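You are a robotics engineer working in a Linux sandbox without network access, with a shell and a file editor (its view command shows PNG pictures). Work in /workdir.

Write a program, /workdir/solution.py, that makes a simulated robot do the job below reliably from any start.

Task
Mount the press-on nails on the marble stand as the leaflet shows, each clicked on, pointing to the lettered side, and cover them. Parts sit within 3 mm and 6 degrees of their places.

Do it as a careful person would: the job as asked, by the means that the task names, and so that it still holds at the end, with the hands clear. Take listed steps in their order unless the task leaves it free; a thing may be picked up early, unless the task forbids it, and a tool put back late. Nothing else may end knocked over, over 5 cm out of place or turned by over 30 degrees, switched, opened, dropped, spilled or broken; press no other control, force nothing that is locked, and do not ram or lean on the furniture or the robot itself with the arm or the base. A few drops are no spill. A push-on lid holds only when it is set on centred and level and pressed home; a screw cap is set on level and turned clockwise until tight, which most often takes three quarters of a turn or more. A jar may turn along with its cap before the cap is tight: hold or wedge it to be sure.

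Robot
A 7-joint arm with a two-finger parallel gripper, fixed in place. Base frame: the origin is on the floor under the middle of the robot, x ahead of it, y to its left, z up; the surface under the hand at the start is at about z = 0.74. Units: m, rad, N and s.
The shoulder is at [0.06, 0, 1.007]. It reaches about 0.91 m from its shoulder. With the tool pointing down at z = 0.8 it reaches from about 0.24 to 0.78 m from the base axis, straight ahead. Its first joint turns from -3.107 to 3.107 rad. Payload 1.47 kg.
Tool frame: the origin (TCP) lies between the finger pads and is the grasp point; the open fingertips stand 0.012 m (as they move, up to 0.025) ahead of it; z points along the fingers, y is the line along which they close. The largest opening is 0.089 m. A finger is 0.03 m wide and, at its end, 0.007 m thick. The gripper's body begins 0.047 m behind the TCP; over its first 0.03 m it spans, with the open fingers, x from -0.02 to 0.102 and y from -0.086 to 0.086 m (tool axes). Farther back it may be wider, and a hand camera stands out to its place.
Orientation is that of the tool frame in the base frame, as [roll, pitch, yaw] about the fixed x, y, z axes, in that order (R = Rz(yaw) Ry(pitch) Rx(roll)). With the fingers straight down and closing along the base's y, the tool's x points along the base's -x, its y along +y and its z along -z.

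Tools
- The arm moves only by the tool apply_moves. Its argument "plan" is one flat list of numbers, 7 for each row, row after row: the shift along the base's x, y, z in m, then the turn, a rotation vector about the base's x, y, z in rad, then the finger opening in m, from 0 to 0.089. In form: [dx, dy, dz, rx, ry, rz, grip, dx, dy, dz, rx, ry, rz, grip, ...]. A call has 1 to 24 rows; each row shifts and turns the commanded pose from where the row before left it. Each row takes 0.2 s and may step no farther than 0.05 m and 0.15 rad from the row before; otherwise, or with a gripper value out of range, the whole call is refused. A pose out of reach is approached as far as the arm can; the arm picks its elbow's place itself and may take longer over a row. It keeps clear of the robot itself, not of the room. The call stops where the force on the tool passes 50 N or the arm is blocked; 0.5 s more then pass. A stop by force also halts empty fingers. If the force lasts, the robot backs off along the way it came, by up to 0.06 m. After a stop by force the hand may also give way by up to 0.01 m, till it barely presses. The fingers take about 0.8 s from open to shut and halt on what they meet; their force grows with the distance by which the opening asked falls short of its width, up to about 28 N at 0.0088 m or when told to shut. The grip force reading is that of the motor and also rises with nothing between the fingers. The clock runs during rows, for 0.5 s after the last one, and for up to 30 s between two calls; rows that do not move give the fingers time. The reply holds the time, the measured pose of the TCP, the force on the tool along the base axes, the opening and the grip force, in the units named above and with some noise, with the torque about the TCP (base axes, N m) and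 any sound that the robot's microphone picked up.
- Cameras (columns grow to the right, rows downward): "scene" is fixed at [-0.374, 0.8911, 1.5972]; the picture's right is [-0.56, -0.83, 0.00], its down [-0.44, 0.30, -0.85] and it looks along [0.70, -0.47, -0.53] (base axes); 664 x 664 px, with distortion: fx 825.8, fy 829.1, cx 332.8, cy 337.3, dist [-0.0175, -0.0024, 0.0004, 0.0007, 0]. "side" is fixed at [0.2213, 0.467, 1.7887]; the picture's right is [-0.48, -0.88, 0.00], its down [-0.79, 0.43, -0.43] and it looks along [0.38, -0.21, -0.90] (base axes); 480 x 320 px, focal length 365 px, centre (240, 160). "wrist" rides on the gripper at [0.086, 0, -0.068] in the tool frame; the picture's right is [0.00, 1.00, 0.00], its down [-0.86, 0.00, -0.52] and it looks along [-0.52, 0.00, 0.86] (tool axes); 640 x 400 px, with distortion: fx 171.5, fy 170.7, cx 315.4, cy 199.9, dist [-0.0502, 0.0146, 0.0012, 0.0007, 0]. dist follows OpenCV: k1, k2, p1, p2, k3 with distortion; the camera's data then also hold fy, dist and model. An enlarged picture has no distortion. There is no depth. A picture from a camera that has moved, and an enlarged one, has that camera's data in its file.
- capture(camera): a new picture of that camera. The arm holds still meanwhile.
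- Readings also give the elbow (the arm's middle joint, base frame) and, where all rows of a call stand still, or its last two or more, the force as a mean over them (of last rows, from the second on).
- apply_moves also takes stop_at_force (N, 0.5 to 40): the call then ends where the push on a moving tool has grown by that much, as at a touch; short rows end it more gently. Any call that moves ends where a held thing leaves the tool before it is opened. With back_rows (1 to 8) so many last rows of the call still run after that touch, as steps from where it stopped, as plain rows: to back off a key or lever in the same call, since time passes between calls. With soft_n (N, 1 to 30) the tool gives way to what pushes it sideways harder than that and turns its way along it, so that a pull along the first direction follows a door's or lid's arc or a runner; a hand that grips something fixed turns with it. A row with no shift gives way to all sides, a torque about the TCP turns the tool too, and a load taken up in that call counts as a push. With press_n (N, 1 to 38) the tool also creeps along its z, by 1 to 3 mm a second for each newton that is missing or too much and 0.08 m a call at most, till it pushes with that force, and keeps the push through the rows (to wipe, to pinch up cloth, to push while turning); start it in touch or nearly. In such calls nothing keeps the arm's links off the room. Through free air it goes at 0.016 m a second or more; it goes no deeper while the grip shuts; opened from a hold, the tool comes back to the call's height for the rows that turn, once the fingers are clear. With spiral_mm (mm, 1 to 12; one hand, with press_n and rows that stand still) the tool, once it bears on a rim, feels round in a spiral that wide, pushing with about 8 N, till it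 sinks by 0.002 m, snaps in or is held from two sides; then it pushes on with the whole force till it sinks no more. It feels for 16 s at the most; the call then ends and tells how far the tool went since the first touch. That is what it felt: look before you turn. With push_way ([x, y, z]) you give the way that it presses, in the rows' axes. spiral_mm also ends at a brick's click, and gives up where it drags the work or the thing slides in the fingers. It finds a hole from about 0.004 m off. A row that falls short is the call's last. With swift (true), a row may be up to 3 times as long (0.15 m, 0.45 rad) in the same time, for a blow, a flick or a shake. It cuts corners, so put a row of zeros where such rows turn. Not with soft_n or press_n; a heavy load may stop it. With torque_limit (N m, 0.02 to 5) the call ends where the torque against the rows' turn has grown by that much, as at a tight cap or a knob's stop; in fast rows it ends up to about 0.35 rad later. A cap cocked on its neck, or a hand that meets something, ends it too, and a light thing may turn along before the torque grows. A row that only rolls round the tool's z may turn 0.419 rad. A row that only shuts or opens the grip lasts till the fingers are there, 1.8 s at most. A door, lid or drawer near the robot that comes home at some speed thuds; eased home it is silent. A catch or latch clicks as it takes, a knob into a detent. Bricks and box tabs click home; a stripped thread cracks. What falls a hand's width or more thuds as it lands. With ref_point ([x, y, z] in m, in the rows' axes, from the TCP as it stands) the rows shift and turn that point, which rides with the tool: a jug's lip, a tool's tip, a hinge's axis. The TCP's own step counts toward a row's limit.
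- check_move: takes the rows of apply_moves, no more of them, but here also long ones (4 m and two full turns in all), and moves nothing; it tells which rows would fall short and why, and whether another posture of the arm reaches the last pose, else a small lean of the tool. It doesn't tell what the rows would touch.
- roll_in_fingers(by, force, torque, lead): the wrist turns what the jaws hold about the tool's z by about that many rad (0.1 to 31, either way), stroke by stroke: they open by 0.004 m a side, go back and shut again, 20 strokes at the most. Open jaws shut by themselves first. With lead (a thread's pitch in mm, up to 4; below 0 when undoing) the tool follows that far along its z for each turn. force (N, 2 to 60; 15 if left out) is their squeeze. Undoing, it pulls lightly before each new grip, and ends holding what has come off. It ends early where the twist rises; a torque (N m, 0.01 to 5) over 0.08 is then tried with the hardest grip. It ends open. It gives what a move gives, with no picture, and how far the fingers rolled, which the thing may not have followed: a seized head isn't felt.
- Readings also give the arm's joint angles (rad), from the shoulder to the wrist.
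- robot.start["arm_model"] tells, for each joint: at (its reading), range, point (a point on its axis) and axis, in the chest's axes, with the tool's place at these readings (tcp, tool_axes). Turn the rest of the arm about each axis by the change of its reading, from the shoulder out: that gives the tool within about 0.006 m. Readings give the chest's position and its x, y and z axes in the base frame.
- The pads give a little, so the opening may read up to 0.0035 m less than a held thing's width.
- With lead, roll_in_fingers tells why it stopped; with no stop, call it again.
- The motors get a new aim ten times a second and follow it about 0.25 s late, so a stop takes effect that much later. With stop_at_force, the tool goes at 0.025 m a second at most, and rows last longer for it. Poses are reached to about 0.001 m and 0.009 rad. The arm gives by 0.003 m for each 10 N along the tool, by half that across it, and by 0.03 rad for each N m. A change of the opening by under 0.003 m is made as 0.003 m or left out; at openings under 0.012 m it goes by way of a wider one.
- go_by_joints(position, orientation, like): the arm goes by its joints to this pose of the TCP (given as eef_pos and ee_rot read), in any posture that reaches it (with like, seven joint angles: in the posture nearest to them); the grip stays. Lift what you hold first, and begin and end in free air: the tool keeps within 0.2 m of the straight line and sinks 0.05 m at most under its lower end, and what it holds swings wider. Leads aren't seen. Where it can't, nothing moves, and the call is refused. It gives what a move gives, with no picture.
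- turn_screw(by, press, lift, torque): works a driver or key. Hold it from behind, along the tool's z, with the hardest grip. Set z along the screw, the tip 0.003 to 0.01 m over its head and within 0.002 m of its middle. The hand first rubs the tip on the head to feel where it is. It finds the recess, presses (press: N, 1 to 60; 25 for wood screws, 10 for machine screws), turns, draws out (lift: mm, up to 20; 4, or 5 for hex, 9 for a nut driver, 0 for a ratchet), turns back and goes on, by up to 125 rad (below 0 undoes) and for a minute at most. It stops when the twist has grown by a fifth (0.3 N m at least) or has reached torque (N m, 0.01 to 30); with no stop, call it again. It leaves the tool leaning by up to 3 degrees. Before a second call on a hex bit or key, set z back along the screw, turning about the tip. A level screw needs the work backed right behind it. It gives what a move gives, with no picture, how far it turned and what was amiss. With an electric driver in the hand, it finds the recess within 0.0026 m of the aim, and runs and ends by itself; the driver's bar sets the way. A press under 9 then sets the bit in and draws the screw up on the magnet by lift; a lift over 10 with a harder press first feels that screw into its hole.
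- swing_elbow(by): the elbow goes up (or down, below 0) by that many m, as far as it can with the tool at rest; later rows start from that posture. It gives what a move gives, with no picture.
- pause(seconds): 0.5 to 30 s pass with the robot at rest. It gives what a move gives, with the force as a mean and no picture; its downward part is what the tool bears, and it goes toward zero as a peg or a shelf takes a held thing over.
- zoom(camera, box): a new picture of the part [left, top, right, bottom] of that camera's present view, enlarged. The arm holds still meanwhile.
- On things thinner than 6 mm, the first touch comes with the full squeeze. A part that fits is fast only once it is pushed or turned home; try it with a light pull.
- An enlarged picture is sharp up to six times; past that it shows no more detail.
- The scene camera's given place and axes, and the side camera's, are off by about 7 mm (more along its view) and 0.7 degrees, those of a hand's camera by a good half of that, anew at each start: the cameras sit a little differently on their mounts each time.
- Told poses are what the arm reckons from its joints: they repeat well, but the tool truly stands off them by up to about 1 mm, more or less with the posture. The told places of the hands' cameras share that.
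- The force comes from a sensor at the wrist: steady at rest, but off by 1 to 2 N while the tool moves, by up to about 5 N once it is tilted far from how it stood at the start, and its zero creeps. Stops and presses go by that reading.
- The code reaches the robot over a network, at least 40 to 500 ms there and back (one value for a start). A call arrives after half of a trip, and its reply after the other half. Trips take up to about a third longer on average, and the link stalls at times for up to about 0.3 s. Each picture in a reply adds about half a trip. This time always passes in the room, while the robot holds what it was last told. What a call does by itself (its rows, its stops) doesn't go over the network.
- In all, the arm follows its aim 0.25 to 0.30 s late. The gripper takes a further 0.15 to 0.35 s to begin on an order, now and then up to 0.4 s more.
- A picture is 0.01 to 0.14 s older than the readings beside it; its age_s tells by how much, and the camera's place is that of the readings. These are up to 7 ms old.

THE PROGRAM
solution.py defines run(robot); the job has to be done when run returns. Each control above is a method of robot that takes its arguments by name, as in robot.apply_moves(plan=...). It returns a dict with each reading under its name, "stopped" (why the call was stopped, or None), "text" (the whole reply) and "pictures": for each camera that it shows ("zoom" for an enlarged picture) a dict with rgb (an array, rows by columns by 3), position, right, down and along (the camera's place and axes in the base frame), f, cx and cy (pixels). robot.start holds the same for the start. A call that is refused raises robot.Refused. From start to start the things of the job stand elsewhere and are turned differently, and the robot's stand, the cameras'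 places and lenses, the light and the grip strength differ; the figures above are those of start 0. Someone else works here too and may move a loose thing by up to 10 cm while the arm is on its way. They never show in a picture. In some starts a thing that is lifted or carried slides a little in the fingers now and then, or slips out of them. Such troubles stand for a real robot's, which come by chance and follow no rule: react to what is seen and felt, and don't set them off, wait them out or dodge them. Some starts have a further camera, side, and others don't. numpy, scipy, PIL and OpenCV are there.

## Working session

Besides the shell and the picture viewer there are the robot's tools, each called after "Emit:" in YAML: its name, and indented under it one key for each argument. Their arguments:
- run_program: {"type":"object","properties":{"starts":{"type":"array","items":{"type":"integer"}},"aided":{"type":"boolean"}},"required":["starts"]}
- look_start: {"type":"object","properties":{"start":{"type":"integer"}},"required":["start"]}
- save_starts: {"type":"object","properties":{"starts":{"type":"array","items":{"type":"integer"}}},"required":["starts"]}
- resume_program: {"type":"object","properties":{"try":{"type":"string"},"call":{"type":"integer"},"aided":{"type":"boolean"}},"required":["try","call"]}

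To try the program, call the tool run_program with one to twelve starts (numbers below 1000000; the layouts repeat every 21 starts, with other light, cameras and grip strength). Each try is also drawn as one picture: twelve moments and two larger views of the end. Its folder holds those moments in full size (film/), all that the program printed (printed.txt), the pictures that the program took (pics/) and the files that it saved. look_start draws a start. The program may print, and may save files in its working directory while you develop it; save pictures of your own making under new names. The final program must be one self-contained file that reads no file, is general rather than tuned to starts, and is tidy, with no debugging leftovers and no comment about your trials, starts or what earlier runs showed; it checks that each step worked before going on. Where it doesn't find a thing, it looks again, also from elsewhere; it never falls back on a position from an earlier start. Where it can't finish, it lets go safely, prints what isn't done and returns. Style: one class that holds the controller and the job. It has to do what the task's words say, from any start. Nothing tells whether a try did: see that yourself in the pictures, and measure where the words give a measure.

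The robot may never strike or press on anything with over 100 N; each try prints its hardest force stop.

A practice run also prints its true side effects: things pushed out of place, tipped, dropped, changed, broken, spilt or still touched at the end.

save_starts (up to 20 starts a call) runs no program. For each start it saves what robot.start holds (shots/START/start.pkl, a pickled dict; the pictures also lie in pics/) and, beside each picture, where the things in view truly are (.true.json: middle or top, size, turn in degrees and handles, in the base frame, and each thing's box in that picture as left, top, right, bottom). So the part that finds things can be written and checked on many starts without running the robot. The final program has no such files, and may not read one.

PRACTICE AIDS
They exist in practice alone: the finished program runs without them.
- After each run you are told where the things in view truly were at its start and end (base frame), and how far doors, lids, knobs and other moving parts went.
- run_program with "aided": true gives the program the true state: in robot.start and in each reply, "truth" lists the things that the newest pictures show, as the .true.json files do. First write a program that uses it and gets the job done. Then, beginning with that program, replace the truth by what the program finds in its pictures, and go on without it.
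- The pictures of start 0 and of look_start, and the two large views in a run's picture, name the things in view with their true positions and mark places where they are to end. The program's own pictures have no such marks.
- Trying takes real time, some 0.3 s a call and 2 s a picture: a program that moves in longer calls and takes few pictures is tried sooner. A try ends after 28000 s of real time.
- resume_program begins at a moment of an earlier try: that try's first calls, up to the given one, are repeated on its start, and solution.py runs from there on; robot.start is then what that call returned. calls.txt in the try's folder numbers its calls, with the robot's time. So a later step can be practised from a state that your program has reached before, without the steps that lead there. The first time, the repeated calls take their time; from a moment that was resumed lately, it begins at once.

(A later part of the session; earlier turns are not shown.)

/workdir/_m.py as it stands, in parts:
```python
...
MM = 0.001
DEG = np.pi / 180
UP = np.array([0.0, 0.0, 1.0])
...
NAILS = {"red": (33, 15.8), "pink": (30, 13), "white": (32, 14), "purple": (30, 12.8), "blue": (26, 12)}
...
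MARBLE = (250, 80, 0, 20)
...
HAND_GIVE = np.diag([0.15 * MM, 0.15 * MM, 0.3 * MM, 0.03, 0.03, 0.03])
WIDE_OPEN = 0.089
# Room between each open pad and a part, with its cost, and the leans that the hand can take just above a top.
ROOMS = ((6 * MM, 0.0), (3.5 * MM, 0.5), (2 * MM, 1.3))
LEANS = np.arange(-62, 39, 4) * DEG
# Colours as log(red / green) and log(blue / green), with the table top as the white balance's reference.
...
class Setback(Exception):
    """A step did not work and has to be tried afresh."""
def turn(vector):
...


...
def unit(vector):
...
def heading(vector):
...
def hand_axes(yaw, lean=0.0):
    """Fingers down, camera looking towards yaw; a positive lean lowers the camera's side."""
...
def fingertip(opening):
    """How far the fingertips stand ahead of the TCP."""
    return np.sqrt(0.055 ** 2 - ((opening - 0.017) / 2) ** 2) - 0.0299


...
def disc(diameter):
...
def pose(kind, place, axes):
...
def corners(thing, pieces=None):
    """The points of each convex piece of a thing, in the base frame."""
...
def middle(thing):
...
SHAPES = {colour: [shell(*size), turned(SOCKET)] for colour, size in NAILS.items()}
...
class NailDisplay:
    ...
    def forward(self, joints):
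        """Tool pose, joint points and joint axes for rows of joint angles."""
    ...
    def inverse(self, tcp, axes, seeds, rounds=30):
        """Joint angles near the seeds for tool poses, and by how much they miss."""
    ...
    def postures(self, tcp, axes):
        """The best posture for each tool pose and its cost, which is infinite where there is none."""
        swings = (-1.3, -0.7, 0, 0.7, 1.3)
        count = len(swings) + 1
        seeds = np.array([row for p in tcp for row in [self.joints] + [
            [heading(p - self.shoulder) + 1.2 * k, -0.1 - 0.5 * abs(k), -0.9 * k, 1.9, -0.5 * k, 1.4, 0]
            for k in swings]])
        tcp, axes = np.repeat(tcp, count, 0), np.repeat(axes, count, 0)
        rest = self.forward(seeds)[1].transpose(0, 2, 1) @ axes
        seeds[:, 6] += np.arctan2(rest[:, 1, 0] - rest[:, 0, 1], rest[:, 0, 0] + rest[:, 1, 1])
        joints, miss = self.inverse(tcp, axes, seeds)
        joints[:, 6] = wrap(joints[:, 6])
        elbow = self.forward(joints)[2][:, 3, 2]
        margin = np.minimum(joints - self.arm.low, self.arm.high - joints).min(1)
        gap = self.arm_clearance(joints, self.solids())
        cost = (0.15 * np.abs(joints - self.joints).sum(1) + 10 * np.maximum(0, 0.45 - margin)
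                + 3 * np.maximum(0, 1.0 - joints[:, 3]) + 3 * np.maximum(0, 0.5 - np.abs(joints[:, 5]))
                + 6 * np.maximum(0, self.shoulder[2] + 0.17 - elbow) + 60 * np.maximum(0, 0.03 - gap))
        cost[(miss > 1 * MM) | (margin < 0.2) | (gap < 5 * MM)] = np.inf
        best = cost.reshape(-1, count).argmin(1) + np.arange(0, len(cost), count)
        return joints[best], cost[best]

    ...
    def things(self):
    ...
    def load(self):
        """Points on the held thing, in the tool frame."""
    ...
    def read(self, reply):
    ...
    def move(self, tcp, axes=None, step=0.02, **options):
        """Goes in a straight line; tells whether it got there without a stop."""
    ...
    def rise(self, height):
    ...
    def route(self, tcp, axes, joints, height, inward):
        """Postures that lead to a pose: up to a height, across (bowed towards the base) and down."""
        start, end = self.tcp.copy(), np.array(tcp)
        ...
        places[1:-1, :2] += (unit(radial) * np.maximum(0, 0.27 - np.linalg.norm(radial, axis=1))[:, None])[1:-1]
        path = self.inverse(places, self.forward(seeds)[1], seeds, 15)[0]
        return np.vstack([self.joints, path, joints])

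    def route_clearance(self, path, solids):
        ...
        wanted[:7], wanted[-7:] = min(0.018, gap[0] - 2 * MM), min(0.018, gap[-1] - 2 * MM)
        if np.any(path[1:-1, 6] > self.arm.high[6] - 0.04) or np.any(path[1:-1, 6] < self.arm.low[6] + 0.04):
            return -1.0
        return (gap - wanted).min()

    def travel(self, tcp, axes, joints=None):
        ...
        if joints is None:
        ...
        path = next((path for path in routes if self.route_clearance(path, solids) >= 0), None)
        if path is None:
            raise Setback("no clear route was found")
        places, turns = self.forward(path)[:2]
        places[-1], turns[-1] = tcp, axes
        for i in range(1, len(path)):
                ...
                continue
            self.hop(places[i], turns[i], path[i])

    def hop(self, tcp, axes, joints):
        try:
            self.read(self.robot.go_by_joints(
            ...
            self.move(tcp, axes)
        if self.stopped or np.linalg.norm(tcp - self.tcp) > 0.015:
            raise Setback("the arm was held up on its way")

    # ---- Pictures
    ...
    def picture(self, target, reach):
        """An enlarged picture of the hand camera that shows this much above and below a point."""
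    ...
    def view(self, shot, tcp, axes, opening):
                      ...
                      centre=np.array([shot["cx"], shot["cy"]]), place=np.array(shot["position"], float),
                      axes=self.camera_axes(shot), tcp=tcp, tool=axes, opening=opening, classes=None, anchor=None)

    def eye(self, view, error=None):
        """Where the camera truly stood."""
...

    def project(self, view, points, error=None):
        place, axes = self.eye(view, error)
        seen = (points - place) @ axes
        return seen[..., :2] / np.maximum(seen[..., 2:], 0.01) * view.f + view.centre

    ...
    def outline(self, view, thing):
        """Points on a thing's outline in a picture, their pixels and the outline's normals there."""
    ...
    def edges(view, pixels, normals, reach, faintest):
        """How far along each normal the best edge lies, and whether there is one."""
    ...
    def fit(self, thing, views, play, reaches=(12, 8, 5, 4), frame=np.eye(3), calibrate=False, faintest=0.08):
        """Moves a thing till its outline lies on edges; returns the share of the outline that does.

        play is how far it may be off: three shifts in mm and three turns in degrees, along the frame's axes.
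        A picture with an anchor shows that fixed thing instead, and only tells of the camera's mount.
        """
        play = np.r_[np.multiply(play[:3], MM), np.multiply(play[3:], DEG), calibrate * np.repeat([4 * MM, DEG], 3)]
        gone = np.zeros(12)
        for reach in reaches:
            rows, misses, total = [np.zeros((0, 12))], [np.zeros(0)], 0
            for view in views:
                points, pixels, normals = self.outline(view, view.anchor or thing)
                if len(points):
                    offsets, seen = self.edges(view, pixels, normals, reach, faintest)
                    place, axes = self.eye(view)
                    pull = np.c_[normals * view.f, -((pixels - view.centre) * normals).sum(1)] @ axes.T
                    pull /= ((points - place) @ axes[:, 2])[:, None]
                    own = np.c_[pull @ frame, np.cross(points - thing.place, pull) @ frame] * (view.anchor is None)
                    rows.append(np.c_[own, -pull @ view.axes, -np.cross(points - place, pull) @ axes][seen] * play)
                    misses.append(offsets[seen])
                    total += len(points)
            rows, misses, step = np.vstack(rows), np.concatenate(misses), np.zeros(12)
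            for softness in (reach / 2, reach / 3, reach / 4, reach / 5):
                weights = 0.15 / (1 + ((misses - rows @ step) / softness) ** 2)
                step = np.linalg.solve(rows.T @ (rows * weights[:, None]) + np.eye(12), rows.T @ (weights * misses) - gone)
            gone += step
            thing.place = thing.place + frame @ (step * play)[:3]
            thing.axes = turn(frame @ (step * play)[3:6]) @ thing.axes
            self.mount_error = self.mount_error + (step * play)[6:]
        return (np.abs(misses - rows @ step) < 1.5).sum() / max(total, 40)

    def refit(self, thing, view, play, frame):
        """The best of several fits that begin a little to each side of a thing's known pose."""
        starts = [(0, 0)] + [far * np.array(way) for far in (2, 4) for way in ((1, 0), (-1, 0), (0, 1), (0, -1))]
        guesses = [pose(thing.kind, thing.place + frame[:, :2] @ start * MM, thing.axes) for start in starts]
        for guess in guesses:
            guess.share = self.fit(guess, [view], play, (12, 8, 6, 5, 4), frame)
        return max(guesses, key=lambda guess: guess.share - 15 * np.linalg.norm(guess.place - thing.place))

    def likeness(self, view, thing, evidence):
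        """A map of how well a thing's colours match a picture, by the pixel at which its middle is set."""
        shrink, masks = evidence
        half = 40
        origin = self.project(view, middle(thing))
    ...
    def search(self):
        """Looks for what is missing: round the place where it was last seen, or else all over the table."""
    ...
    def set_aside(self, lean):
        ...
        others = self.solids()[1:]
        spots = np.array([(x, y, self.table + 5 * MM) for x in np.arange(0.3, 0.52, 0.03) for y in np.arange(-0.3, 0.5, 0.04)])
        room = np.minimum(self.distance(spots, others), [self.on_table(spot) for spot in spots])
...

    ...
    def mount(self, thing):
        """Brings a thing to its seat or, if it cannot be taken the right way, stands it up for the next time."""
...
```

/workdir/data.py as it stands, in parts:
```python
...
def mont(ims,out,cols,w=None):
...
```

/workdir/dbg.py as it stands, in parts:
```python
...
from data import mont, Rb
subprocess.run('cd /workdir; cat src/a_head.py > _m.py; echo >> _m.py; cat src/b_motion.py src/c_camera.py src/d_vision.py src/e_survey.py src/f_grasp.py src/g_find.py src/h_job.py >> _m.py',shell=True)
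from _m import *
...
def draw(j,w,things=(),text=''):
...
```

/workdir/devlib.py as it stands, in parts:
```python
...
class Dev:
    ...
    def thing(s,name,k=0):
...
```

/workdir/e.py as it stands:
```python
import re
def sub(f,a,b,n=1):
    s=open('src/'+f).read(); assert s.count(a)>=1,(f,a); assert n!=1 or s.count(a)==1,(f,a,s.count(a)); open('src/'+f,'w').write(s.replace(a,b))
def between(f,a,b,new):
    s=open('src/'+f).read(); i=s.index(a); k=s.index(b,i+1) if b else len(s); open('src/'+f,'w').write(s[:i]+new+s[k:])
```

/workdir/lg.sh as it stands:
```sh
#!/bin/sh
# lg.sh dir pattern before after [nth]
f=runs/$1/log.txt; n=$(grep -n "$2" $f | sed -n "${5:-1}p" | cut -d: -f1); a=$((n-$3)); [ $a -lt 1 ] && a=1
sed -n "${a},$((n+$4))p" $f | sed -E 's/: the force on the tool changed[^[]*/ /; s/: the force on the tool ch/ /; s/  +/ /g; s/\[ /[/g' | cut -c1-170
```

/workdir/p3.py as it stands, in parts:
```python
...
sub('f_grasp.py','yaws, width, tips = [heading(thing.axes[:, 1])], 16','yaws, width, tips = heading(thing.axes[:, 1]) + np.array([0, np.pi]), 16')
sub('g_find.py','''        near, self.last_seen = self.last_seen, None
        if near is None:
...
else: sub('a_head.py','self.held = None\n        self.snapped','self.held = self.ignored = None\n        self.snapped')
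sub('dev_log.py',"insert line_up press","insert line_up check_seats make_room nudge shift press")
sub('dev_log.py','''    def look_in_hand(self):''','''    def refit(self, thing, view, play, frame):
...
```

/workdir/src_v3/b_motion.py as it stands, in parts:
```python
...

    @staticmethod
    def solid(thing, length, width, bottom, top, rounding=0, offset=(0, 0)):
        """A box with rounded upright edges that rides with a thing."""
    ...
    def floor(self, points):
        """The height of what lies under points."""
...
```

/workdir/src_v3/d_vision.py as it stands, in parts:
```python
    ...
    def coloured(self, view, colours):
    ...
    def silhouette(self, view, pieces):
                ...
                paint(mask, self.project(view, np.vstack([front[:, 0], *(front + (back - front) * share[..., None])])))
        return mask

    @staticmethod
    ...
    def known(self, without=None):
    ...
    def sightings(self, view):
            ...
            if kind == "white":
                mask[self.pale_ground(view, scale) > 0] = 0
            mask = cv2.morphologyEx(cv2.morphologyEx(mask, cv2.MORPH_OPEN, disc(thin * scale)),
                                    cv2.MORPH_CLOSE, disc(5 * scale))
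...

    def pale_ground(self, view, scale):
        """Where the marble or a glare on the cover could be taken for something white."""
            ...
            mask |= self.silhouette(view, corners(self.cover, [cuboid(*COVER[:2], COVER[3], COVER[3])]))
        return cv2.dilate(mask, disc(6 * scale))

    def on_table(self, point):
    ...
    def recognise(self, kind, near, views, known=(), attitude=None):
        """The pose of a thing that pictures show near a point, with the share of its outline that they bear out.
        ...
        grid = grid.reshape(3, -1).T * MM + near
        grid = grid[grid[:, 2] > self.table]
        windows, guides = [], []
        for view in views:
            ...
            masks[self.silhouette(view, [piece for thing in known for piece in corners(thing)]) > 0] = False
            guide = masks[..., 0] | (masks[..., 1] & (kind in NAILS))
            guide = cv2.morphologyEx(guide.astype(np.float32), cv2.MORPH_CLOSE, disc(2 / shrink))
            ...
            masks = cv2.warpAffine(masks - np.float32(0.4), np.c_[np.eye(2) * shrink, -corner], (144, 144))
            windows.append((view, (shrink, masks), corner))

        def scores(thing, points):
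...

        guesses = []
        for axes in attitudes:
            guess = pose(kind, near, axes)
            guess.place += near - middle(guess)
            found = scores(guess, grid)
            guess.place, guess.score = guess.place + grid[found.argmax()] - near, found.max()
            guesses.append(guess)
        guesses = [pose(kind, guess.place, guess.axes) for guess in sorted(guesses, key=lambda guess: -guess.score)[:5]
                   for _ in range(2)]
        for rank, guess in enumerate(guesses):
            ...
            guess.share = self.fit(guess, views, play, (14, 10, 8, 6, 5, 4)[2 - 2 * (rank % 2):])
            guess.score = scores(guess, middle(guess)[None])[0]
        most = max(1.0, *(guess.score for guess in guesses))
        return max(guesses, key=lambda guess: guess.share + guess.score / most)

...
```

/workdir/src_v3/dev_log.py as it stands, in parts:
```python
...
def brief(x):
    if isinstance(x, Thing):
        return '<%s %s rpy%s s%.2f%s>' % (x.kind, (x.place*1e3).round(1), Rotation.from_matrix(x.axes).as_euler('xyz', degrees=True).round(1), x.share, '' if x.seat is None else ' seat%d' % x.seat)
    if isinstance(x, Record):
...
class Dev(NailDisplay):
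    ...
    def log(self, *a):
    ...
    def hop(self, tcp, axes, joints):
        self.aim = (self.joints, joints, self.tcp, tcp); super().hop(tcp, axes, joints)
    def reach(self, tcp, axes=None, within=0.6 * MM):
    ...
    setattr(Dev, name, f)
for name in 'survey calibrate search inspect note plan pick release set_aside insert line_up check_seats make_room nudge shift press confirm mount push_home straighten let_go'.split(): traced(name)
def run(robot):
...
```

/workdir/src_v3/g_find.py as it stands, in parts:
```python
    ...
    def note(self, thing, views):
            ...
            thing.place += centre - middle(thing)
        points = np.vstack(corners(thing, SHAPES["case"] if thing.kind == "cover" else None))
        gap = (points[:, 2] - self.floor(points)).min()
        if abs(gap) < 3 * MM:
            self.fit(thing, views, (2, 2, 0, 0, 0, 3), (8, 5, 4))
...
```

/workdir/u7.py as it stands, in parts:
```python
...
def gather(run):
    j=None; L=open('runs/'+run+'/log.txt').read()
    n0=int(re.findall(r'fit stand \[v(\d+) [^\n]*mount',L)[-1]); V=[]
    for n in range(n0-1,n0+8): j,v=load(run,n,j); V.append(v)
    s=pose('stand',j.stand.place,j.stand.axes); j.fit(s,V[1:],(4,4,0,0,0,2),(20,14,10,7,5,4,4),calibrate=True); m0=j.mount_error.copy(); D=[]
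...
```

```bash
cd /workdir && cat > y2.py <<'E'
from e import *
# folded postures
sub('b_motion.py','''                + 3 * np.maximum(0, 1.0 - joints[:, 3]) + 3 * np.maximum(0, 0.5 - np.abs(joints[:, 5]))
''','''                + 3 * np.maximum(0, 1.0 - joints[:, 3]) + 8 * np.maximum(0, joints[:, 3] - FOLDED + 0.35)
                + 3 * np.maximum(0, 0.5 - np.abs(joints[:, 5]))
''')
sub('b_motion.py','(margin < 0.2) | (gap < 5 * MM)]','(margin < 0.2) | (joints[:, 3] > FOLDED) | (gap < 5 * MM)]')
sub('a_head.py','WIDE_OPEN = 0.089\n','WIDE_OPEN = 0.089\n# The elbow angle past which the arm gets in its own way.\nFOLDED = 2.85\n')
sub('b_motion.py','''        path = self.inverse(places, self.forward(seeds)[1], seeds, 15)[0]
''','''        at, turns, points, _ = self.forward(seeds)
        wrist = places + points[:, 5] - at - self.shoulder
        places[1:-1] += (unit(wrist + 0.1 * UP) * np.maximum(0, 0.29 - np.linalg.norm(wrist, axis=1))[:, None])[1:-1]
        path = self.inverse(places, turns, seeds, 15)[0]
''')
sub('b_motion.py','''        if np.any(path[1:-1, 6] > self.arm.high[6] - 0.04) or np.any(path[1:-1, 6] < self.arm.low[6] + 0.04):
''','''        if np.abs(path[1:-1, 6]).max() > self.arm.high[6] - 0.04 or path[2:-2, 3].max(initial=0) > FOLDED:
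''')
sub('b_motion.py','''        if path is None:
            raise Setback("no clear route was found")
''','''        if path is None:
            self.retreat()
            raise Setback("no clear route was found")
''')
sub('b_motion.py','''            self.hop(places[i], turns[i], path[i])

    def hop(self, tcp, axes, joints):
''','''            if not self.hop(places[i], turns[i], path[i]):
                self.retreat()
                raise Setback("the arm was held up on its way")

    def hop(self, tcp, axes, joints):
        """Goes a short way by the joints or, if that is refused, in a straight line; tells whether it got there."""
''')
sub('b_motion.py','''        if self.stopped or np.linalg.norm(tcp - self.tcp) > 0.015:
            raise Setback("the arm was held up on its way")
''','''        return not self.stopped and np.linalg.norm(tcp - self.tcp) < 0.015

    def retreat(self):
        """Lifts the hand up and away from the shoulder, and unbends the arm there."""
        outward = unit((self.tcp - self.shoulder) * (1, 1, 0))
        self.rise(max(0.0, self.table + 0.16 - self.tcp[2]))
        spot = np.r_[self.shoulder[:2], self.table + 0.24] + 0.47 * outward
        self.move(spot)
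        yaws = np.arange(0, 360, 45) * DEG
        axes = np.array([hand_axes(yaw) for yaw in yaws])
        joints, cost = self.postures(np.array([spot] * len(axes)), axes)
        self.hop(spot, axes[cost.argmin()], joints[cost.argmin()])
''')
sub('h_job.py','np.arange(0.3, 0.52, 0.03)','np.arange(0.33, 0.55, 0.03)')
sub('dev_log.py','super().hop(tcp, axes, joints)','return super().hop(tcp, axes, joints)')
sub('dev_log.py',"straighten let_go'","straighten let_go retreat'")
# per-view slack
between('c_camera.py','    def eye(self','        seen = (points','''    def eye(self, view):
        """Where the camera truly stood."""
        error = self.mount_error + view.slack
        return view.place + view.axes @ error[:3], view.axes @ cv2.Rodrigues(error[3:])[0]

    def project(self, view, points):
        place, axes = self.eye(view)
''')
sub('c_camera.py','classes=None, anchor=None)','classes=None, anchor=None,\n                      slack=np.zeros(6))')
between('d_vision.py','        play is how far it may be off','    def refit(','''        play is how far it may be off: three shifts in mm and three turns in degrees, along the frame's axes.
        To calibrate is to correct the camera's mount too, allowing some slack for the arm's pose at each picture.
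        A picture with an anchor shows that part of the hand instead, and only tells of the mount.
        """
        play = np.r_[np.multiply(play[:3], MM), np.multiply(play[3:], DEG)]
        if calibrate:
            play = np.r_[play, np.repeat([4 * MM, DEG], 3)]
            for view in views:
                play, view.slack = np.r_[play, SLACK * (view.anchor is None)], np.zeros(6)
        gone = np.zeros(len(play))
        for reach in reaches:
            rows, misses, total = [np.zeros((0, len(play)))], [np.zeros(0)], 0
            for i, view in enumerate(views):
                points, pixels, normals = self.outline(view, view.anchor or thing)
                if len(points):
                    offsets, seen = self.edges(view, pixels, normals, reach, faintest)
                    place, axes = self.eye(view)
                    pull = np.c_[normals * view.f, -((pixels - view.centre) * normals).sum(1)] @ axes.T
                    pull /= ((points - place) @ axes[:, 2])[:, None]
                    row = np.c_[pull @ frame, np.cross(points - thing.place, pull) @ frame] * (view.anchor is None)
                    if calibrate:
                        camera = np.c_[-pull @ view.axes, -np.cross(points - place, pull) @ axes]
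                        row = np.c_[row, camera, np.kron(np.eye(len(views))[i], camera)]
                    rows.append(row[seen] * play)
                    misses.append(offsets[seen])
                    total += len(points)
            rows, misses, step = np.vstack(rows), np.concatenate(misses), np.zeros(len(play))
            for softness in (reach / 2, reach / 3, reach / 4, reach / 5):
                weights = 0.15 / (1 + ((misses - rows @ step) / softness) ** 2)
                step = np.linalg.solve(rows.T @ (rows * weights[:, None]) + np.eye(len(play)),
                                       rows.T @ (weights * misses) - gone)
            gone += step
            change = (step * play).reshape(-1, 6)
            thing.place = thing.place + frame @ change[0, :3]
            thing.axes = turn(frame @ change[0, 3:]) @ thing.axes
            if calibrate:
                self.mount_error = self.mount_error + change[1]
                for view, slack in zip(views, change[2:]):
                    view.slack = view.slack + slack
        return (np.abs(misses - rows @ step) < 1.5).sum() / max(total, 40)

''')
sub('a_head.py','WIDE_OPEN = 0.089\n','# How far a told pose of the camera is off from one posture to the next.\nSLACK = np.repeat([0.7 * MM, 0.12 * DEG], 3)\nWIDE_OPEN = 0.089\n')
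E
python3 y2.py && cat > y3.py <<'E'
from dbg import *
import _m,re
from u7 import things
for run in sorted(glob.glob('runs/01[78]*'),key=lambda r:(int(r.split('start')[1]),r)):
    run=run[5:]; L=open('runs/'+run+'/log.txt').read(); j=None
    m=re.findall(r'fit stand \[v(\d+) [^\n]*mount \[([^]]*)\]',L); n0=int(m[-1][0]); V=[]
    for n in range(n0-1,n0+8): j,v=load(run,n,j); V.append(v)
    T=[x for x in things(V[1]) if 'marble' in x['name']][0]
    shut,views=V[0],V[1:]
    s1=j.fit(j.stand,views,(4,4,0,0,0,2),(20,14,10,7,5,4,4),calibrate=True)
    tips=pose('fingertips',shut.tcp,shut.tool)
    j.fit(tips,[shut],(2,2,0,0,0,0),(24,16,10,6,4),shut.tool)
    j.mount_error[:3]-=(tips.place-shut.tcp)@shut.axes; shut.anchor=pose('fingertips',shut.tcp,shut.tool)
    s2=j.fit(j.stand,views+[shut],(4,4,0,0,0,2),(14,10,7,5,4,4),calibrate=True)
    print(run.ljust(12),'s%.2f %.2f'%(s1,s2),j.mount_error/np.repeat([MM,DEG],3),'old',np.array(m[-1][1].split(),float),'d',(j.stand.place[:2]-T['centre'][:2])*1e3,'%.2f'%((heading(j.stand.axes[:,0])/DEG-T['yaw']+45)%90-45))
E
python3 y3.py | sed -E 's/  +/ /g'
```

```text
017_start6 s0.97 0.94 [ 1.17 -3.3 5.71 0.05 0.44 0.15] old [ 1.91 -1.02 5.76 0.23 0.11 0.25] d [ 0.92 -0.07] 0.48
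018_start6 s1.00 0.98 [ 1.7 -2.8 5.28 0.2 0.12 0.28] old [ 1.96 -0.57 5.73 0.35 0.11 0.25] d [ 0.85 -0.54] 0.27
017_start7 s0.97 0.98 [ 5.26 0.23 -10.5 0.21 -0.63 0.16] old [ 4.04 -0.48 -10.15 0.07 -0.4 0.12] d [-0.42 -0.9 ] -0.10
018_start7 s1.00 0.98 [ 5.02 -0.14 -10.81 0.13 -0.47 0.06] old [ 5.95 -1.11 -10.09 -0.31 -0.93 0.89] d [-0.94 -0.74] -0.08
017_start8 s0.99 0.97 [ 7.12 -0.86 -6.49 0.04 0.46 -0.01] old [ 7.93 -0.27 -6.22 0.07 0.35 -0.03] d [-0.94 0.05] -0.17
017_start9 s0.99 0.98 [-3.05 0.92 3.74 -0.37 0.22 -0.5 ] old [-1.63 1.15 4.05 -0.51 0.08 -0.54] d [-0.94 -0.22] 0.08
017_start10 s1.00 0.99 [ 4.47 -3.08 -0.97 -0.31 -0.15 -0.1 ] old [ 4.6 -1.17 -0.29 -0.17 -0.15 -0.14] d [ 0.18 -0.48] 0.09
017_start11 s0.98 0.97 [ 0.67 1.66 6.12 -0.49 0.06 -0.51] old [-0.39 2.27 6.3 -0.37 0.16 -0.6 ] d [-1.25 -0.26] -0.22
017_start12 s1.00 0.98 [ 6.53 -1.09 4.2 0.4 0.77 0.06] old [ 6.02 -0.43 4.45 0.39 0.83 0.07] d [-1.53 -0.39] -0.14
018_start12 s1.00 0.98 [ 6.54 -0.72 4.14 0.48 0.77 0.04] old [ 6.08 -0.88 4.23 0.37 0.81 -0.05] d [-1.43 -0.5 ] -0.12
017_start13 s0.99 0.96 [ 1.87 1.26 -1.79 -0.42 -0.32 -0. ] old [ 1.73 1.16 -1.7 -0.43 -0.31 -0.03] d [-1.17 0. ] -0.63
017_start14 s1.00 0.99 [ 5.12 2.66 3.78 0.24 0.14 -0.34] old [ 5.01 1.59 3.72 -0.08 0.15 -0.41] d [-1.32 -0.06] 0.01
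017_start15 s0.99 0.97 [ 3.53 -1.21 5.12 -0.42 0.13 -0.49] old [ 1.99 -0.13 5.3 -0.27 0.28 -0.64] d [-1.92 -0.24] 0.02
017_start16 s0.93 0.90 [ 1.03 -4.16 1.47 -0.33 0.15 -0.09] old [ 2.68 -2.04 1.14 -0.09 -0.14 -0.2 ] d [-0.92 -0.25] 0.37
018_start16 s0.95 0.91 [ 1.16 -4.31 1.49 -0.21 0.08 -0.04] old [ 1.74 -2.49 1.47 -0.15 0.14 -0.04] d [-1.25 -0.65] 0.30
017_start17 s1.00 0.98 [-4.64 -5.23 -2.88 -0.03 0. 0.09] old [-3.74 -3.91 -2.42 -0.02 -0.07 0.06] d [-0.34 0.23] -0.35
018_start17 s1.00 0.98 [-4.22 -4.83 -3.12 0. -0.06 0.17] old [-3.99 -3.16 -2.67 0.11 -0.02 0.19] d [-0.35 0.29] -0.45
018_start18 s0.99 0.98 [ 3.37 1.21 5.32 -0.65 -0.18 0. ] old [ 2.47 1.46 5.4 -0.57 -0.1 -0.12] d [-0.51 0.42] 0.42
018_start19 s1.00 0.98 [-0.83 -0.91 -2. 0.23 -0.26 -0.41] old [ 0.26 -0.28 -1.61 0.18 -0.34 -0.32] d [-0.42 -0.59] -0.30
```

```bash
cd /workdir && cat > y3.py <<'E'
from dbg import *
import _m,re
from u7 import things
def res(j,shut):
    t=pose('fingertips',shut.tcp,shut.tool); a,shut.anchor=shut.anchor,None
    s=j.fit(t,[shut],(2,2,0,0,0,0),(24,16,10,6,4),shut.tool); shut.anchor=a
    return '%s s%.2f'%(((t.place-shut.tcp)@shut.tool)[:2]*1e3,s)
for run in sorted(glob.glob('runs/018*'),key=lambda r:(int(r.split('start')[1]),r)):
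    run=run[5:]; L=open('runs/'+run+'/log.txt').read(); j=None
    m=re.findall(r'fit stand \[v(\d+) [^\n]*mount \[([^]]*)\]',L); n0=int(m[-1][0]); V=[]
    for n in range(n0-1,n0+8): j,v=load(run,n,j); V.append(v)
    T=[x for x in things(V[1]) if 'marble' in x['name']][0]
    shut,views=V[0],V[1:]
    s1=j.fit(j.stand,views,(4,4,0,0,0,2),(20,14,10,7,5,4,4),calibrate=True); r0=res(j,shut); m1=j.mount_error/np.repeat([MM,DEG],3)
    tips=pose('fingertips',shut.tcp,shut.tool)
    j.fit(tips,[shut],(2,2,0,0,0,0),(24,16,10,6,4),shut.tool)
    j.mount_error[:3]-=(tips.place-shut.tcp)@shut.axes; shut.anchor=pose('fingertips',shut.tcp,shut.tool); r1=res(j,shut)
    s2=j.fit(j.stand,views+[shut],(4,4,0,0,0,2),(14,10,7,5,4,4),calibrate=True); r2=res(j,shut); m2=j.mount_error/np.repeat([MM,DEG],3)
    j.mount_error=np.array(m[-1][1].split(),float)*np.repeat([MM,DEG],3)
    print(run.ljust(12),r0,r1,r2,'old',res(j,shut)); print('    ',m1,m2, np.abs([v.slack[:3] for v in views]).max(0)*1e3)
E
python3 y3.py | sed -E 's/  +/ /g'
```

```text
018_start6 [-1.21 -0.23] s0.60 [-0. -0.] s0.60 [-0.02 -0. ] s0.66 old [-2.41 0.25] s0.50
 [ 1.42 -1.46 5.52 0.39 0.15 0.27] [ 1.7 -2.8 5.28 0.2 0.12 0.28] [0.81 0.69 0.6 ]
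018_start7 [-1.17 -1. ] s0.60 [-0. -0.01] s0.60 [-0.01 -0.1 ] s0.60 old [ 0.16 -0.4 ] s0.54
 [ 3.84 1.25 -10.59 0.33 -0.33 0. ] [ 5.02 -0.14 -10.81 0.13 -0.47 0.06] [0.99 1.35 0.66]
018_start12 [ 0.6 -0.95] s0.64 [ 0. -0.] s0.65 [ 0. -0.02] s0.64 old [-0.07 -0.36] s0.65
 [ 5.4 -1.43 3.84 0.38 0.87 0.04] [ 6.54 -0.72 4.14 0.48 0.77 0.04] [0.45 1.3 0.26]
018_start16 [-1.47 0.53] s0.64 [-0. 0.01] s0.63 [-0.01 -0.06] s0.53 old [-2.19 0.69] s0.49
 [ 1.86 -2.84 1.81 -0.08 0.02 0.07] [ 1.16 -4.31 1.49 -0.21 0.08 -0.04] [1.32 0.93 0.97]
018_start17 [-1.14 0.15] s0.54 [-0. 0.01] s0.56 [-0.01 0. ] s0.61 old [-1.78 0.31] s0.53
 [-4.05 -3.53 -2.92 0.19 -0.08 0.18] [-4.22 -4.83 -3.12 0. -0.06 0.17] [0.85 0.74 0.3 ]
018_start18 [ 0.09 -0.82] s0.53 [-0. 0.01] s0.49 [ 0. -0.02] s0.48 old [-0.11 -0.72] s0.46
 [ 2.36 1. 5.22 -0.72 -0.06 -0.03] [ 3.37 1.21 5.32 -0.65 -0.18 0. ] [0.58 0.55 0.27]
018_start19 [-0.35 0.55] s0.62 [-0. 0.] s0.62 [-0. 0.01] s0.61 old [-0.88 0.92] s0.61
 [-0.23 -0.53 -1.92 0.28 -0.3 -0.44] [-0.83 -0.91 -2. 0.23 -0.26 -0.41] [0.86 0.72 0.89]
```

```bash
cd /workdir && grep -n "v9[5-9]\|v10[0-4]" runs/018_start19/log.txt | head -12 | sed -E 's/  +/ /g' | cut -c1-170; python3 dbg.py 018_start19 95 96 97 98 99 100 raw; ./lg.sh 018_start12 "v84 v85" 2 8
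```

```text
409: 856.8 #687 recognise [v96 v97] <purple [497.8 -92.2 760.3] rpy[141.9 11.4 177.6] s0.21> d [11.36 -4.29 7.76] 
410: 865.1 #693 recognise [v98 v99] <purple [501.8 -96.9 762.8] rpy[ 158.7 -7.2 -142.6] s0.28> d [14.85 5.19 -2.67] 
411: 874.0 #699 recognise [v100 v101] <purple [502.3 -94. 750.5] rpy[-84. 12.4 98.5] s0.41> d [ 5.34 -2.7 2.59] 
415: 913.0 #732 fit board [v102 v103 v104 ..] s0.87 d [1.85 0.22 0. ] [0. 0. 1.92]
416: 913.0 #732 fit board [v102 v103 v104 ..] s0.78 d [-0.25 -1.07 0. ] [0. 0. 2.03]
417: 913.0 #732 fit leaflet [v102 v103 v104 ..] s0.82 d [-1.8 3.92 0. ] [0. 0. 0.02]
 885.7 #580 search
 892.6 #585 inspect [white] [639. -423.1 750. ]
 901.5 #591 recognise [v84 v85] <white [640.3 -429.7 729.6] rpy[7.9 2.5 18.4] s0.60> d [0.55 -3.61 -4.74] 
 901.5 #591 note <white [640.3 -429.7 729.6] rpy[7.9 2.5 18.4] s0.60> [v84 v85]
 901.5 #591 -> True cpu 0.0
 901.5 #591 mount <blue [553.2 -142.6 755.4] rpy[95.4 -2.6 24.7] s0.77>
 901.5 #591 plan <blue [553.2 -142.6 755.4] rpy[95.4 -2.6 24.7] s0.77>
 901.5 #591 -> grasp(w26.0 o38.0 tcp[566.2 -165.8 774.6] lean-58 put26 c2.5) cpu 1.7
 901.5 #591 shift <blue [553.2 -142.6 755.4] rpy[95.4 -2.6 24.7] s0.77> grasp(w26.0 o38.0 tcp[566.2 -165.8 774.6] lean-58 put26 c2.5)
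 901.5 #591 pick <blue [553.2 -142.6 755.4] rpy[95.4 -2.6 24.7] s0.77> grasp(w26.0 o38.0 tcp[566.2 -165.8 774.6] lean-58 put26 c2.5)
 914.4 #598 recognise [v86] <blue [553.7 -142.8 754.7] rpy[95.4 -2.6 24. ] s0.74> d [0.41 -0.28 0. ] dyaw -0.7
```

View /workdir/m.png

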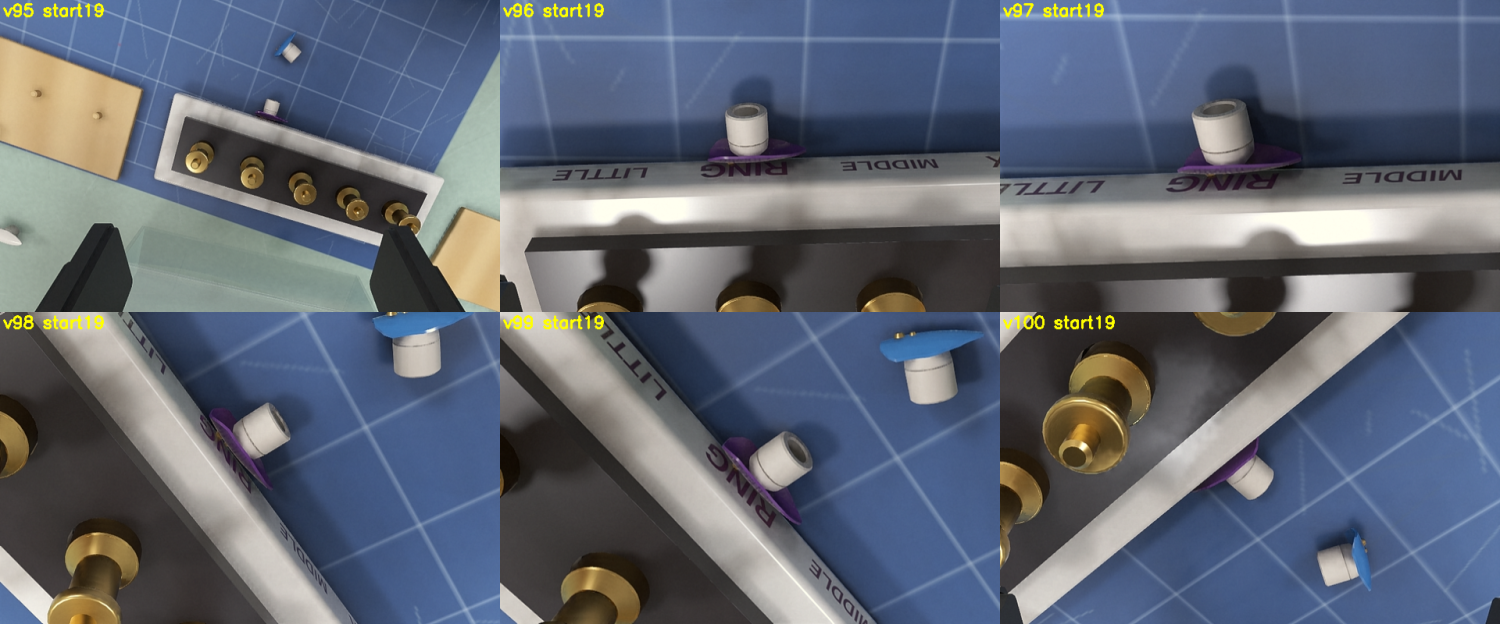

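```bash
cd /workdir && cat > y2.py <<'E'
from e import *
sub('d_vision.py','''                mask[self.pale_ground(view, scale) > 0] = 0
''','''                mask[cv2.dilate(self.pale_ground(view), disc(6 * scale)) > 0] = 0
''')
sub('d_vision.py','def pale_ground(self, view, scale):','def pale_ground(self, view):')
sub('d_vision.py','        return cv2.dilate(mask, disc(6 * scale))\n','        return mask\n')
between('d_vision.py','            guide = masks[..., 0] | (masks','            windows.append','''            pale = cv2.dilate(self.pale_ground(view), disc(1 / shrink)) > 0
            vague = masks & np.dstack([pale & (kind == "white"), pale])
            masks &= ~vague
            guide = masks[..., 0] | (masks[..., 1] & (kind in NAILS))
            guide = cv2.morphologyEx(guide.astype(np.float32), cv2.MORPH_CLOSE, disc(2 / shrink))
            guides.append(Record(**{**vars(view), "soft": np.dstack([cv2.GaussianBlur(3 * guide, (0, 0), 2)] * 3)}))
            masks = cv2.warpAffine((masks + 0.45 * vague - 0.4).astype(np.float32), np.c_[np.eye(2) * shrink, -corner],
                                   (144, 144))
''')
sub('d_vision.py','        grid = grid[grid[:, 2] > self.table]\n','        grid = grid[grid[:, 2] >= min(self.table, near[2])]\n')
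E
python3 y2.py; cat > y4.py <<'E'
from dbg import *
from u7 import things
import re
def rec(run,a,b,kind):
    L=open('runs/'+run+'/log.txt').read()
    m=re.search(r'recognise \[v%d v%d\] <%s \[([^]]*)\] rpy\[([^]]*)\] s(\S+)> d \[([^]]*)\]'%(a,b,kind),L)
    t=pose(kind,np.array(m[1].split(),float)*MM,Rotation.from_euler('xyz',np.array(m[2].split(),float),degrees=True).as_matrix())
    near=middle(t)-np.array(m[4].split(),float)*MM
    j,v=load(run,a); j,w=load(run,b,j)
    r=j.recognise(kind,near,[v,w],j.known())
    T=[q for q in things(w) if kind+' p' in q['name']]
    print(a,b,'near',near*1e3,'old',m[3],'new %.2f'%r.share,middle(r)*1e3,Rotation.from_matrix(r.axes).as_euler('xyz',degrees=True),T and (np.array(T[0]['centre'])*1e3,T[0].get('tilt')))
    return [draw(j,x,[r]) for x in (v,w)]
if __name__=='__main__':
    ims=rec('018_start19',96,97,'purple')+rec('018_start19',98,99,'purple')+rec('018_start19',100,101,'purple')+rec('018_start12',84,85,'white')
    mont(ims,'m.png',4,400)
E
python3 y4.py
```

```text
96 97 near [488.25 -81.81 744.83] old 0.21 new 0.87 [484.67 -91.22 745.37] [91.41 -0.74 93.94] (array([482., -89., 746.]), 89)
98 99 near [483.82 -99.91 756.23] old 0.28 new 0.91 [484.07 -91.53 746.27] [89.84 -1.83 94.4 ] (array([482., -89., 746.]), 89)
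100 101 near [487.09 -92.55 748.93] old 0.41 new 0.60 [484.13 -91.85 746.14] [-88.83 -16.21 -85.38] (array([482., -89., 746.]), 89)
84 85 near [ 640.59 -427.26  744.24] old 0.60 new 0.60 [ 641.18 -430.77  739.61] [ 8.05  2.19 18.5 ] (array([ 642., -422.,  747.]), 87)
```

View /workdir/m.png

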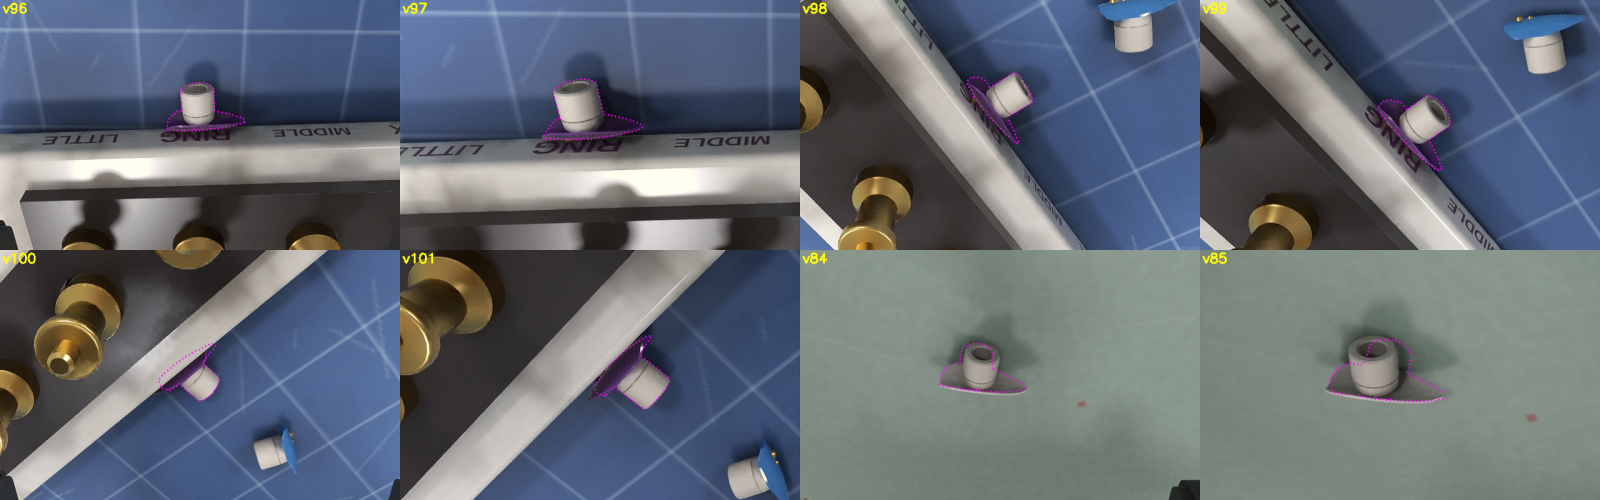

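```bash
cd /workdir && cat > y2.py <<'E'
from e import *
sub('d_vision.py','        grid = grid[grid[:, 2] >= min(self.table, near[2])]\n','')
sub('d_vision.py','''            found = scores(guess, grid)
''','''            sunk = near[2] - grid[:, 2] - np.vstack(corners(guess))[:, 2].min() + self.table - 3 * MM
            found = scores(guess, grid) - 50 * np.maximum(0, sunk) / MM
''')
sub('d_vision.py','''            guess.score = scores(guess, middle(guess)[None])[0]
''','''            guess.share -= 0.06 * max(0, -self.rest_gap(guess) / MM - 3)
            guess.score = scores(guess, middle(guess)[None])[0]
''')
sub('d_vision.py','key=lambda guess: -guess.score)[:5]\n','key=lambda guess: -guess.score)\n                   [:10 if kind == "white" else 5]')
sub('d_vision.py','else 5]                   for _ in range(2)]','else 5] for _ in range(2)]')
sub('b_motion.py','''    @staticmethod
    def distance(''','''    def rest_gap(self, thing):
        """How far a thing is above what lies under it; one in a hole of the stand counts as resting."""
        points = np.vstack(corners(thing, SHAPES["case"] if thing.kind == "cover" else None))
        gaps = points[:, 2] - self.floor(points)
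        return max(gaps.min(), min(0.0, points[:, 2].min() - self.table - MARBLE[3] * MM))

    @staticmethod
    def distance(''')
sub('g_find.py','''        points = np.vstack(corners(thing, SHAPES["case"] if thing.kind == "cover" else None))
        gap = (points[:, 2] - self.floor(points)).min()
''','''        gap = self.rest_gap(thing)
''')
E
python3 y2.py; grep -n "def rest_gap" -A6 src/b_motion.py >/dev/null; python3 y4.py
```

```text
96 97 near [488.25 -81.81 744.83] old 0.21 new 0.87 [484.67 -91.22 745.37] [91.41 -0.74 93.94] (array([482., -89., 746.]), 89)
98 99 near [483.82 -99.91 756.23] old 0.28 new 0.91 [484.07 -91.53 746.27] [89.84 -1.83 94.4 ] (array([482., -89., 746.]), 89)
100 101 near [487.09 -92.55 748.93] old 0.41 new 0.60 [484.13 -91.85 746.14] [-88.83 -16.21 -85.38] (array([482., -89., 746.]), 89)
84 85 near [ 640.59 -427.26  744.24] old 0.60 new 0.54 [ 639.41 -424.3   745.89] [ 3.85 -1.24 21.51] (array([ 642., -422.,  747.]), 87)
```

```bash
cd /workdir && cat > y2.py <<'E'
from e import *
between('b_motion.py','    def rest_gap','    @staticmethod\n    def distance(','')
sub('g_find.py','''        gap = self.rest_gap(thing)
''','''        points = np.vstack(corners(thing, SHAPES["case"] if thing.kind == "cover" else None))
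        gap = (points[:, 2] - self.floor(points)).min()
''')
sub('d_vision.py','''            sunk = near[2] - grid[:, 2] - np.vstack(corners(guess))[:, 2].min() + self.table - 3 * MM
            found = scores(guess, grid) - 50 * np.maximum(0, sunk) / MM
''','''            found = scores(guess, grid) - 50 * np.maximum(0, sunk(guess) + (near[2] - grid[:, 2]) / MM)
''')
sub('d_vision.py','0.06 * max(0, -self.rest_gap(guess) / MM - 3)','0.06 * max(0, sunk(guess))')
sub('d_vision.py','''        guesses = []
        for axes in attitudes:''','''        def sunk(thing):
            return (self.table - np.vstack(corners(thing))[:, 2].min()) / MM - 3

        guesses = []
        for axes in attitudes:''')
E
python3 y2.py; cat > y5.py <<'E'
from dbg import *
run='018_start12'
j,v=load(run,84); j,w=load(run,85,j)
ims=[]
for roll,yaw in ((90,20),(-90,20),(90,200),(-90,200)):
    g=pose('white',(0,0,0),Rotation.from_euler('xyz',(roll,0,yaw),degrees=True).as_matrix()); g.place=np.array([.641,-.425,.7465])-middle(g)
    s=j.fit(g,[v,w],(6,6,6,20,20,20),(24,14,10,8,6,5,4)); print(roll,yaw,s,middle(g),Rotation.from_matrix(g.axes).as_euler('xyz',degrees=True)); ims.append(draw(j,w,[g]))
for x in (v,w):
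    ims.append(cv2.resize(np.dstack([j.coloured(x,[c]) for c in ('white','dark','table')]).astype(np.uint8)*255,(640,400)))
mont(ims,'m.png',3,500)
E
python3 y5.py
```

```text
90 20 0.717391304347826 [ 0.64 -0.42  0.75] [81.81 -2.06 21.63]
-90 20 0.2535211267605634 [ 0.64 -0.43  0.74] [-79.51 -10.82  20.15]
90 200 0.22695035460992907 [ 0.64 -0.43  0.74] [  77.91   12.07 -154.12]
-90 200 0.5290519877675841 [ 0.64 -0.42  0.75] [ -91.73   -0.36 -159.68]
```

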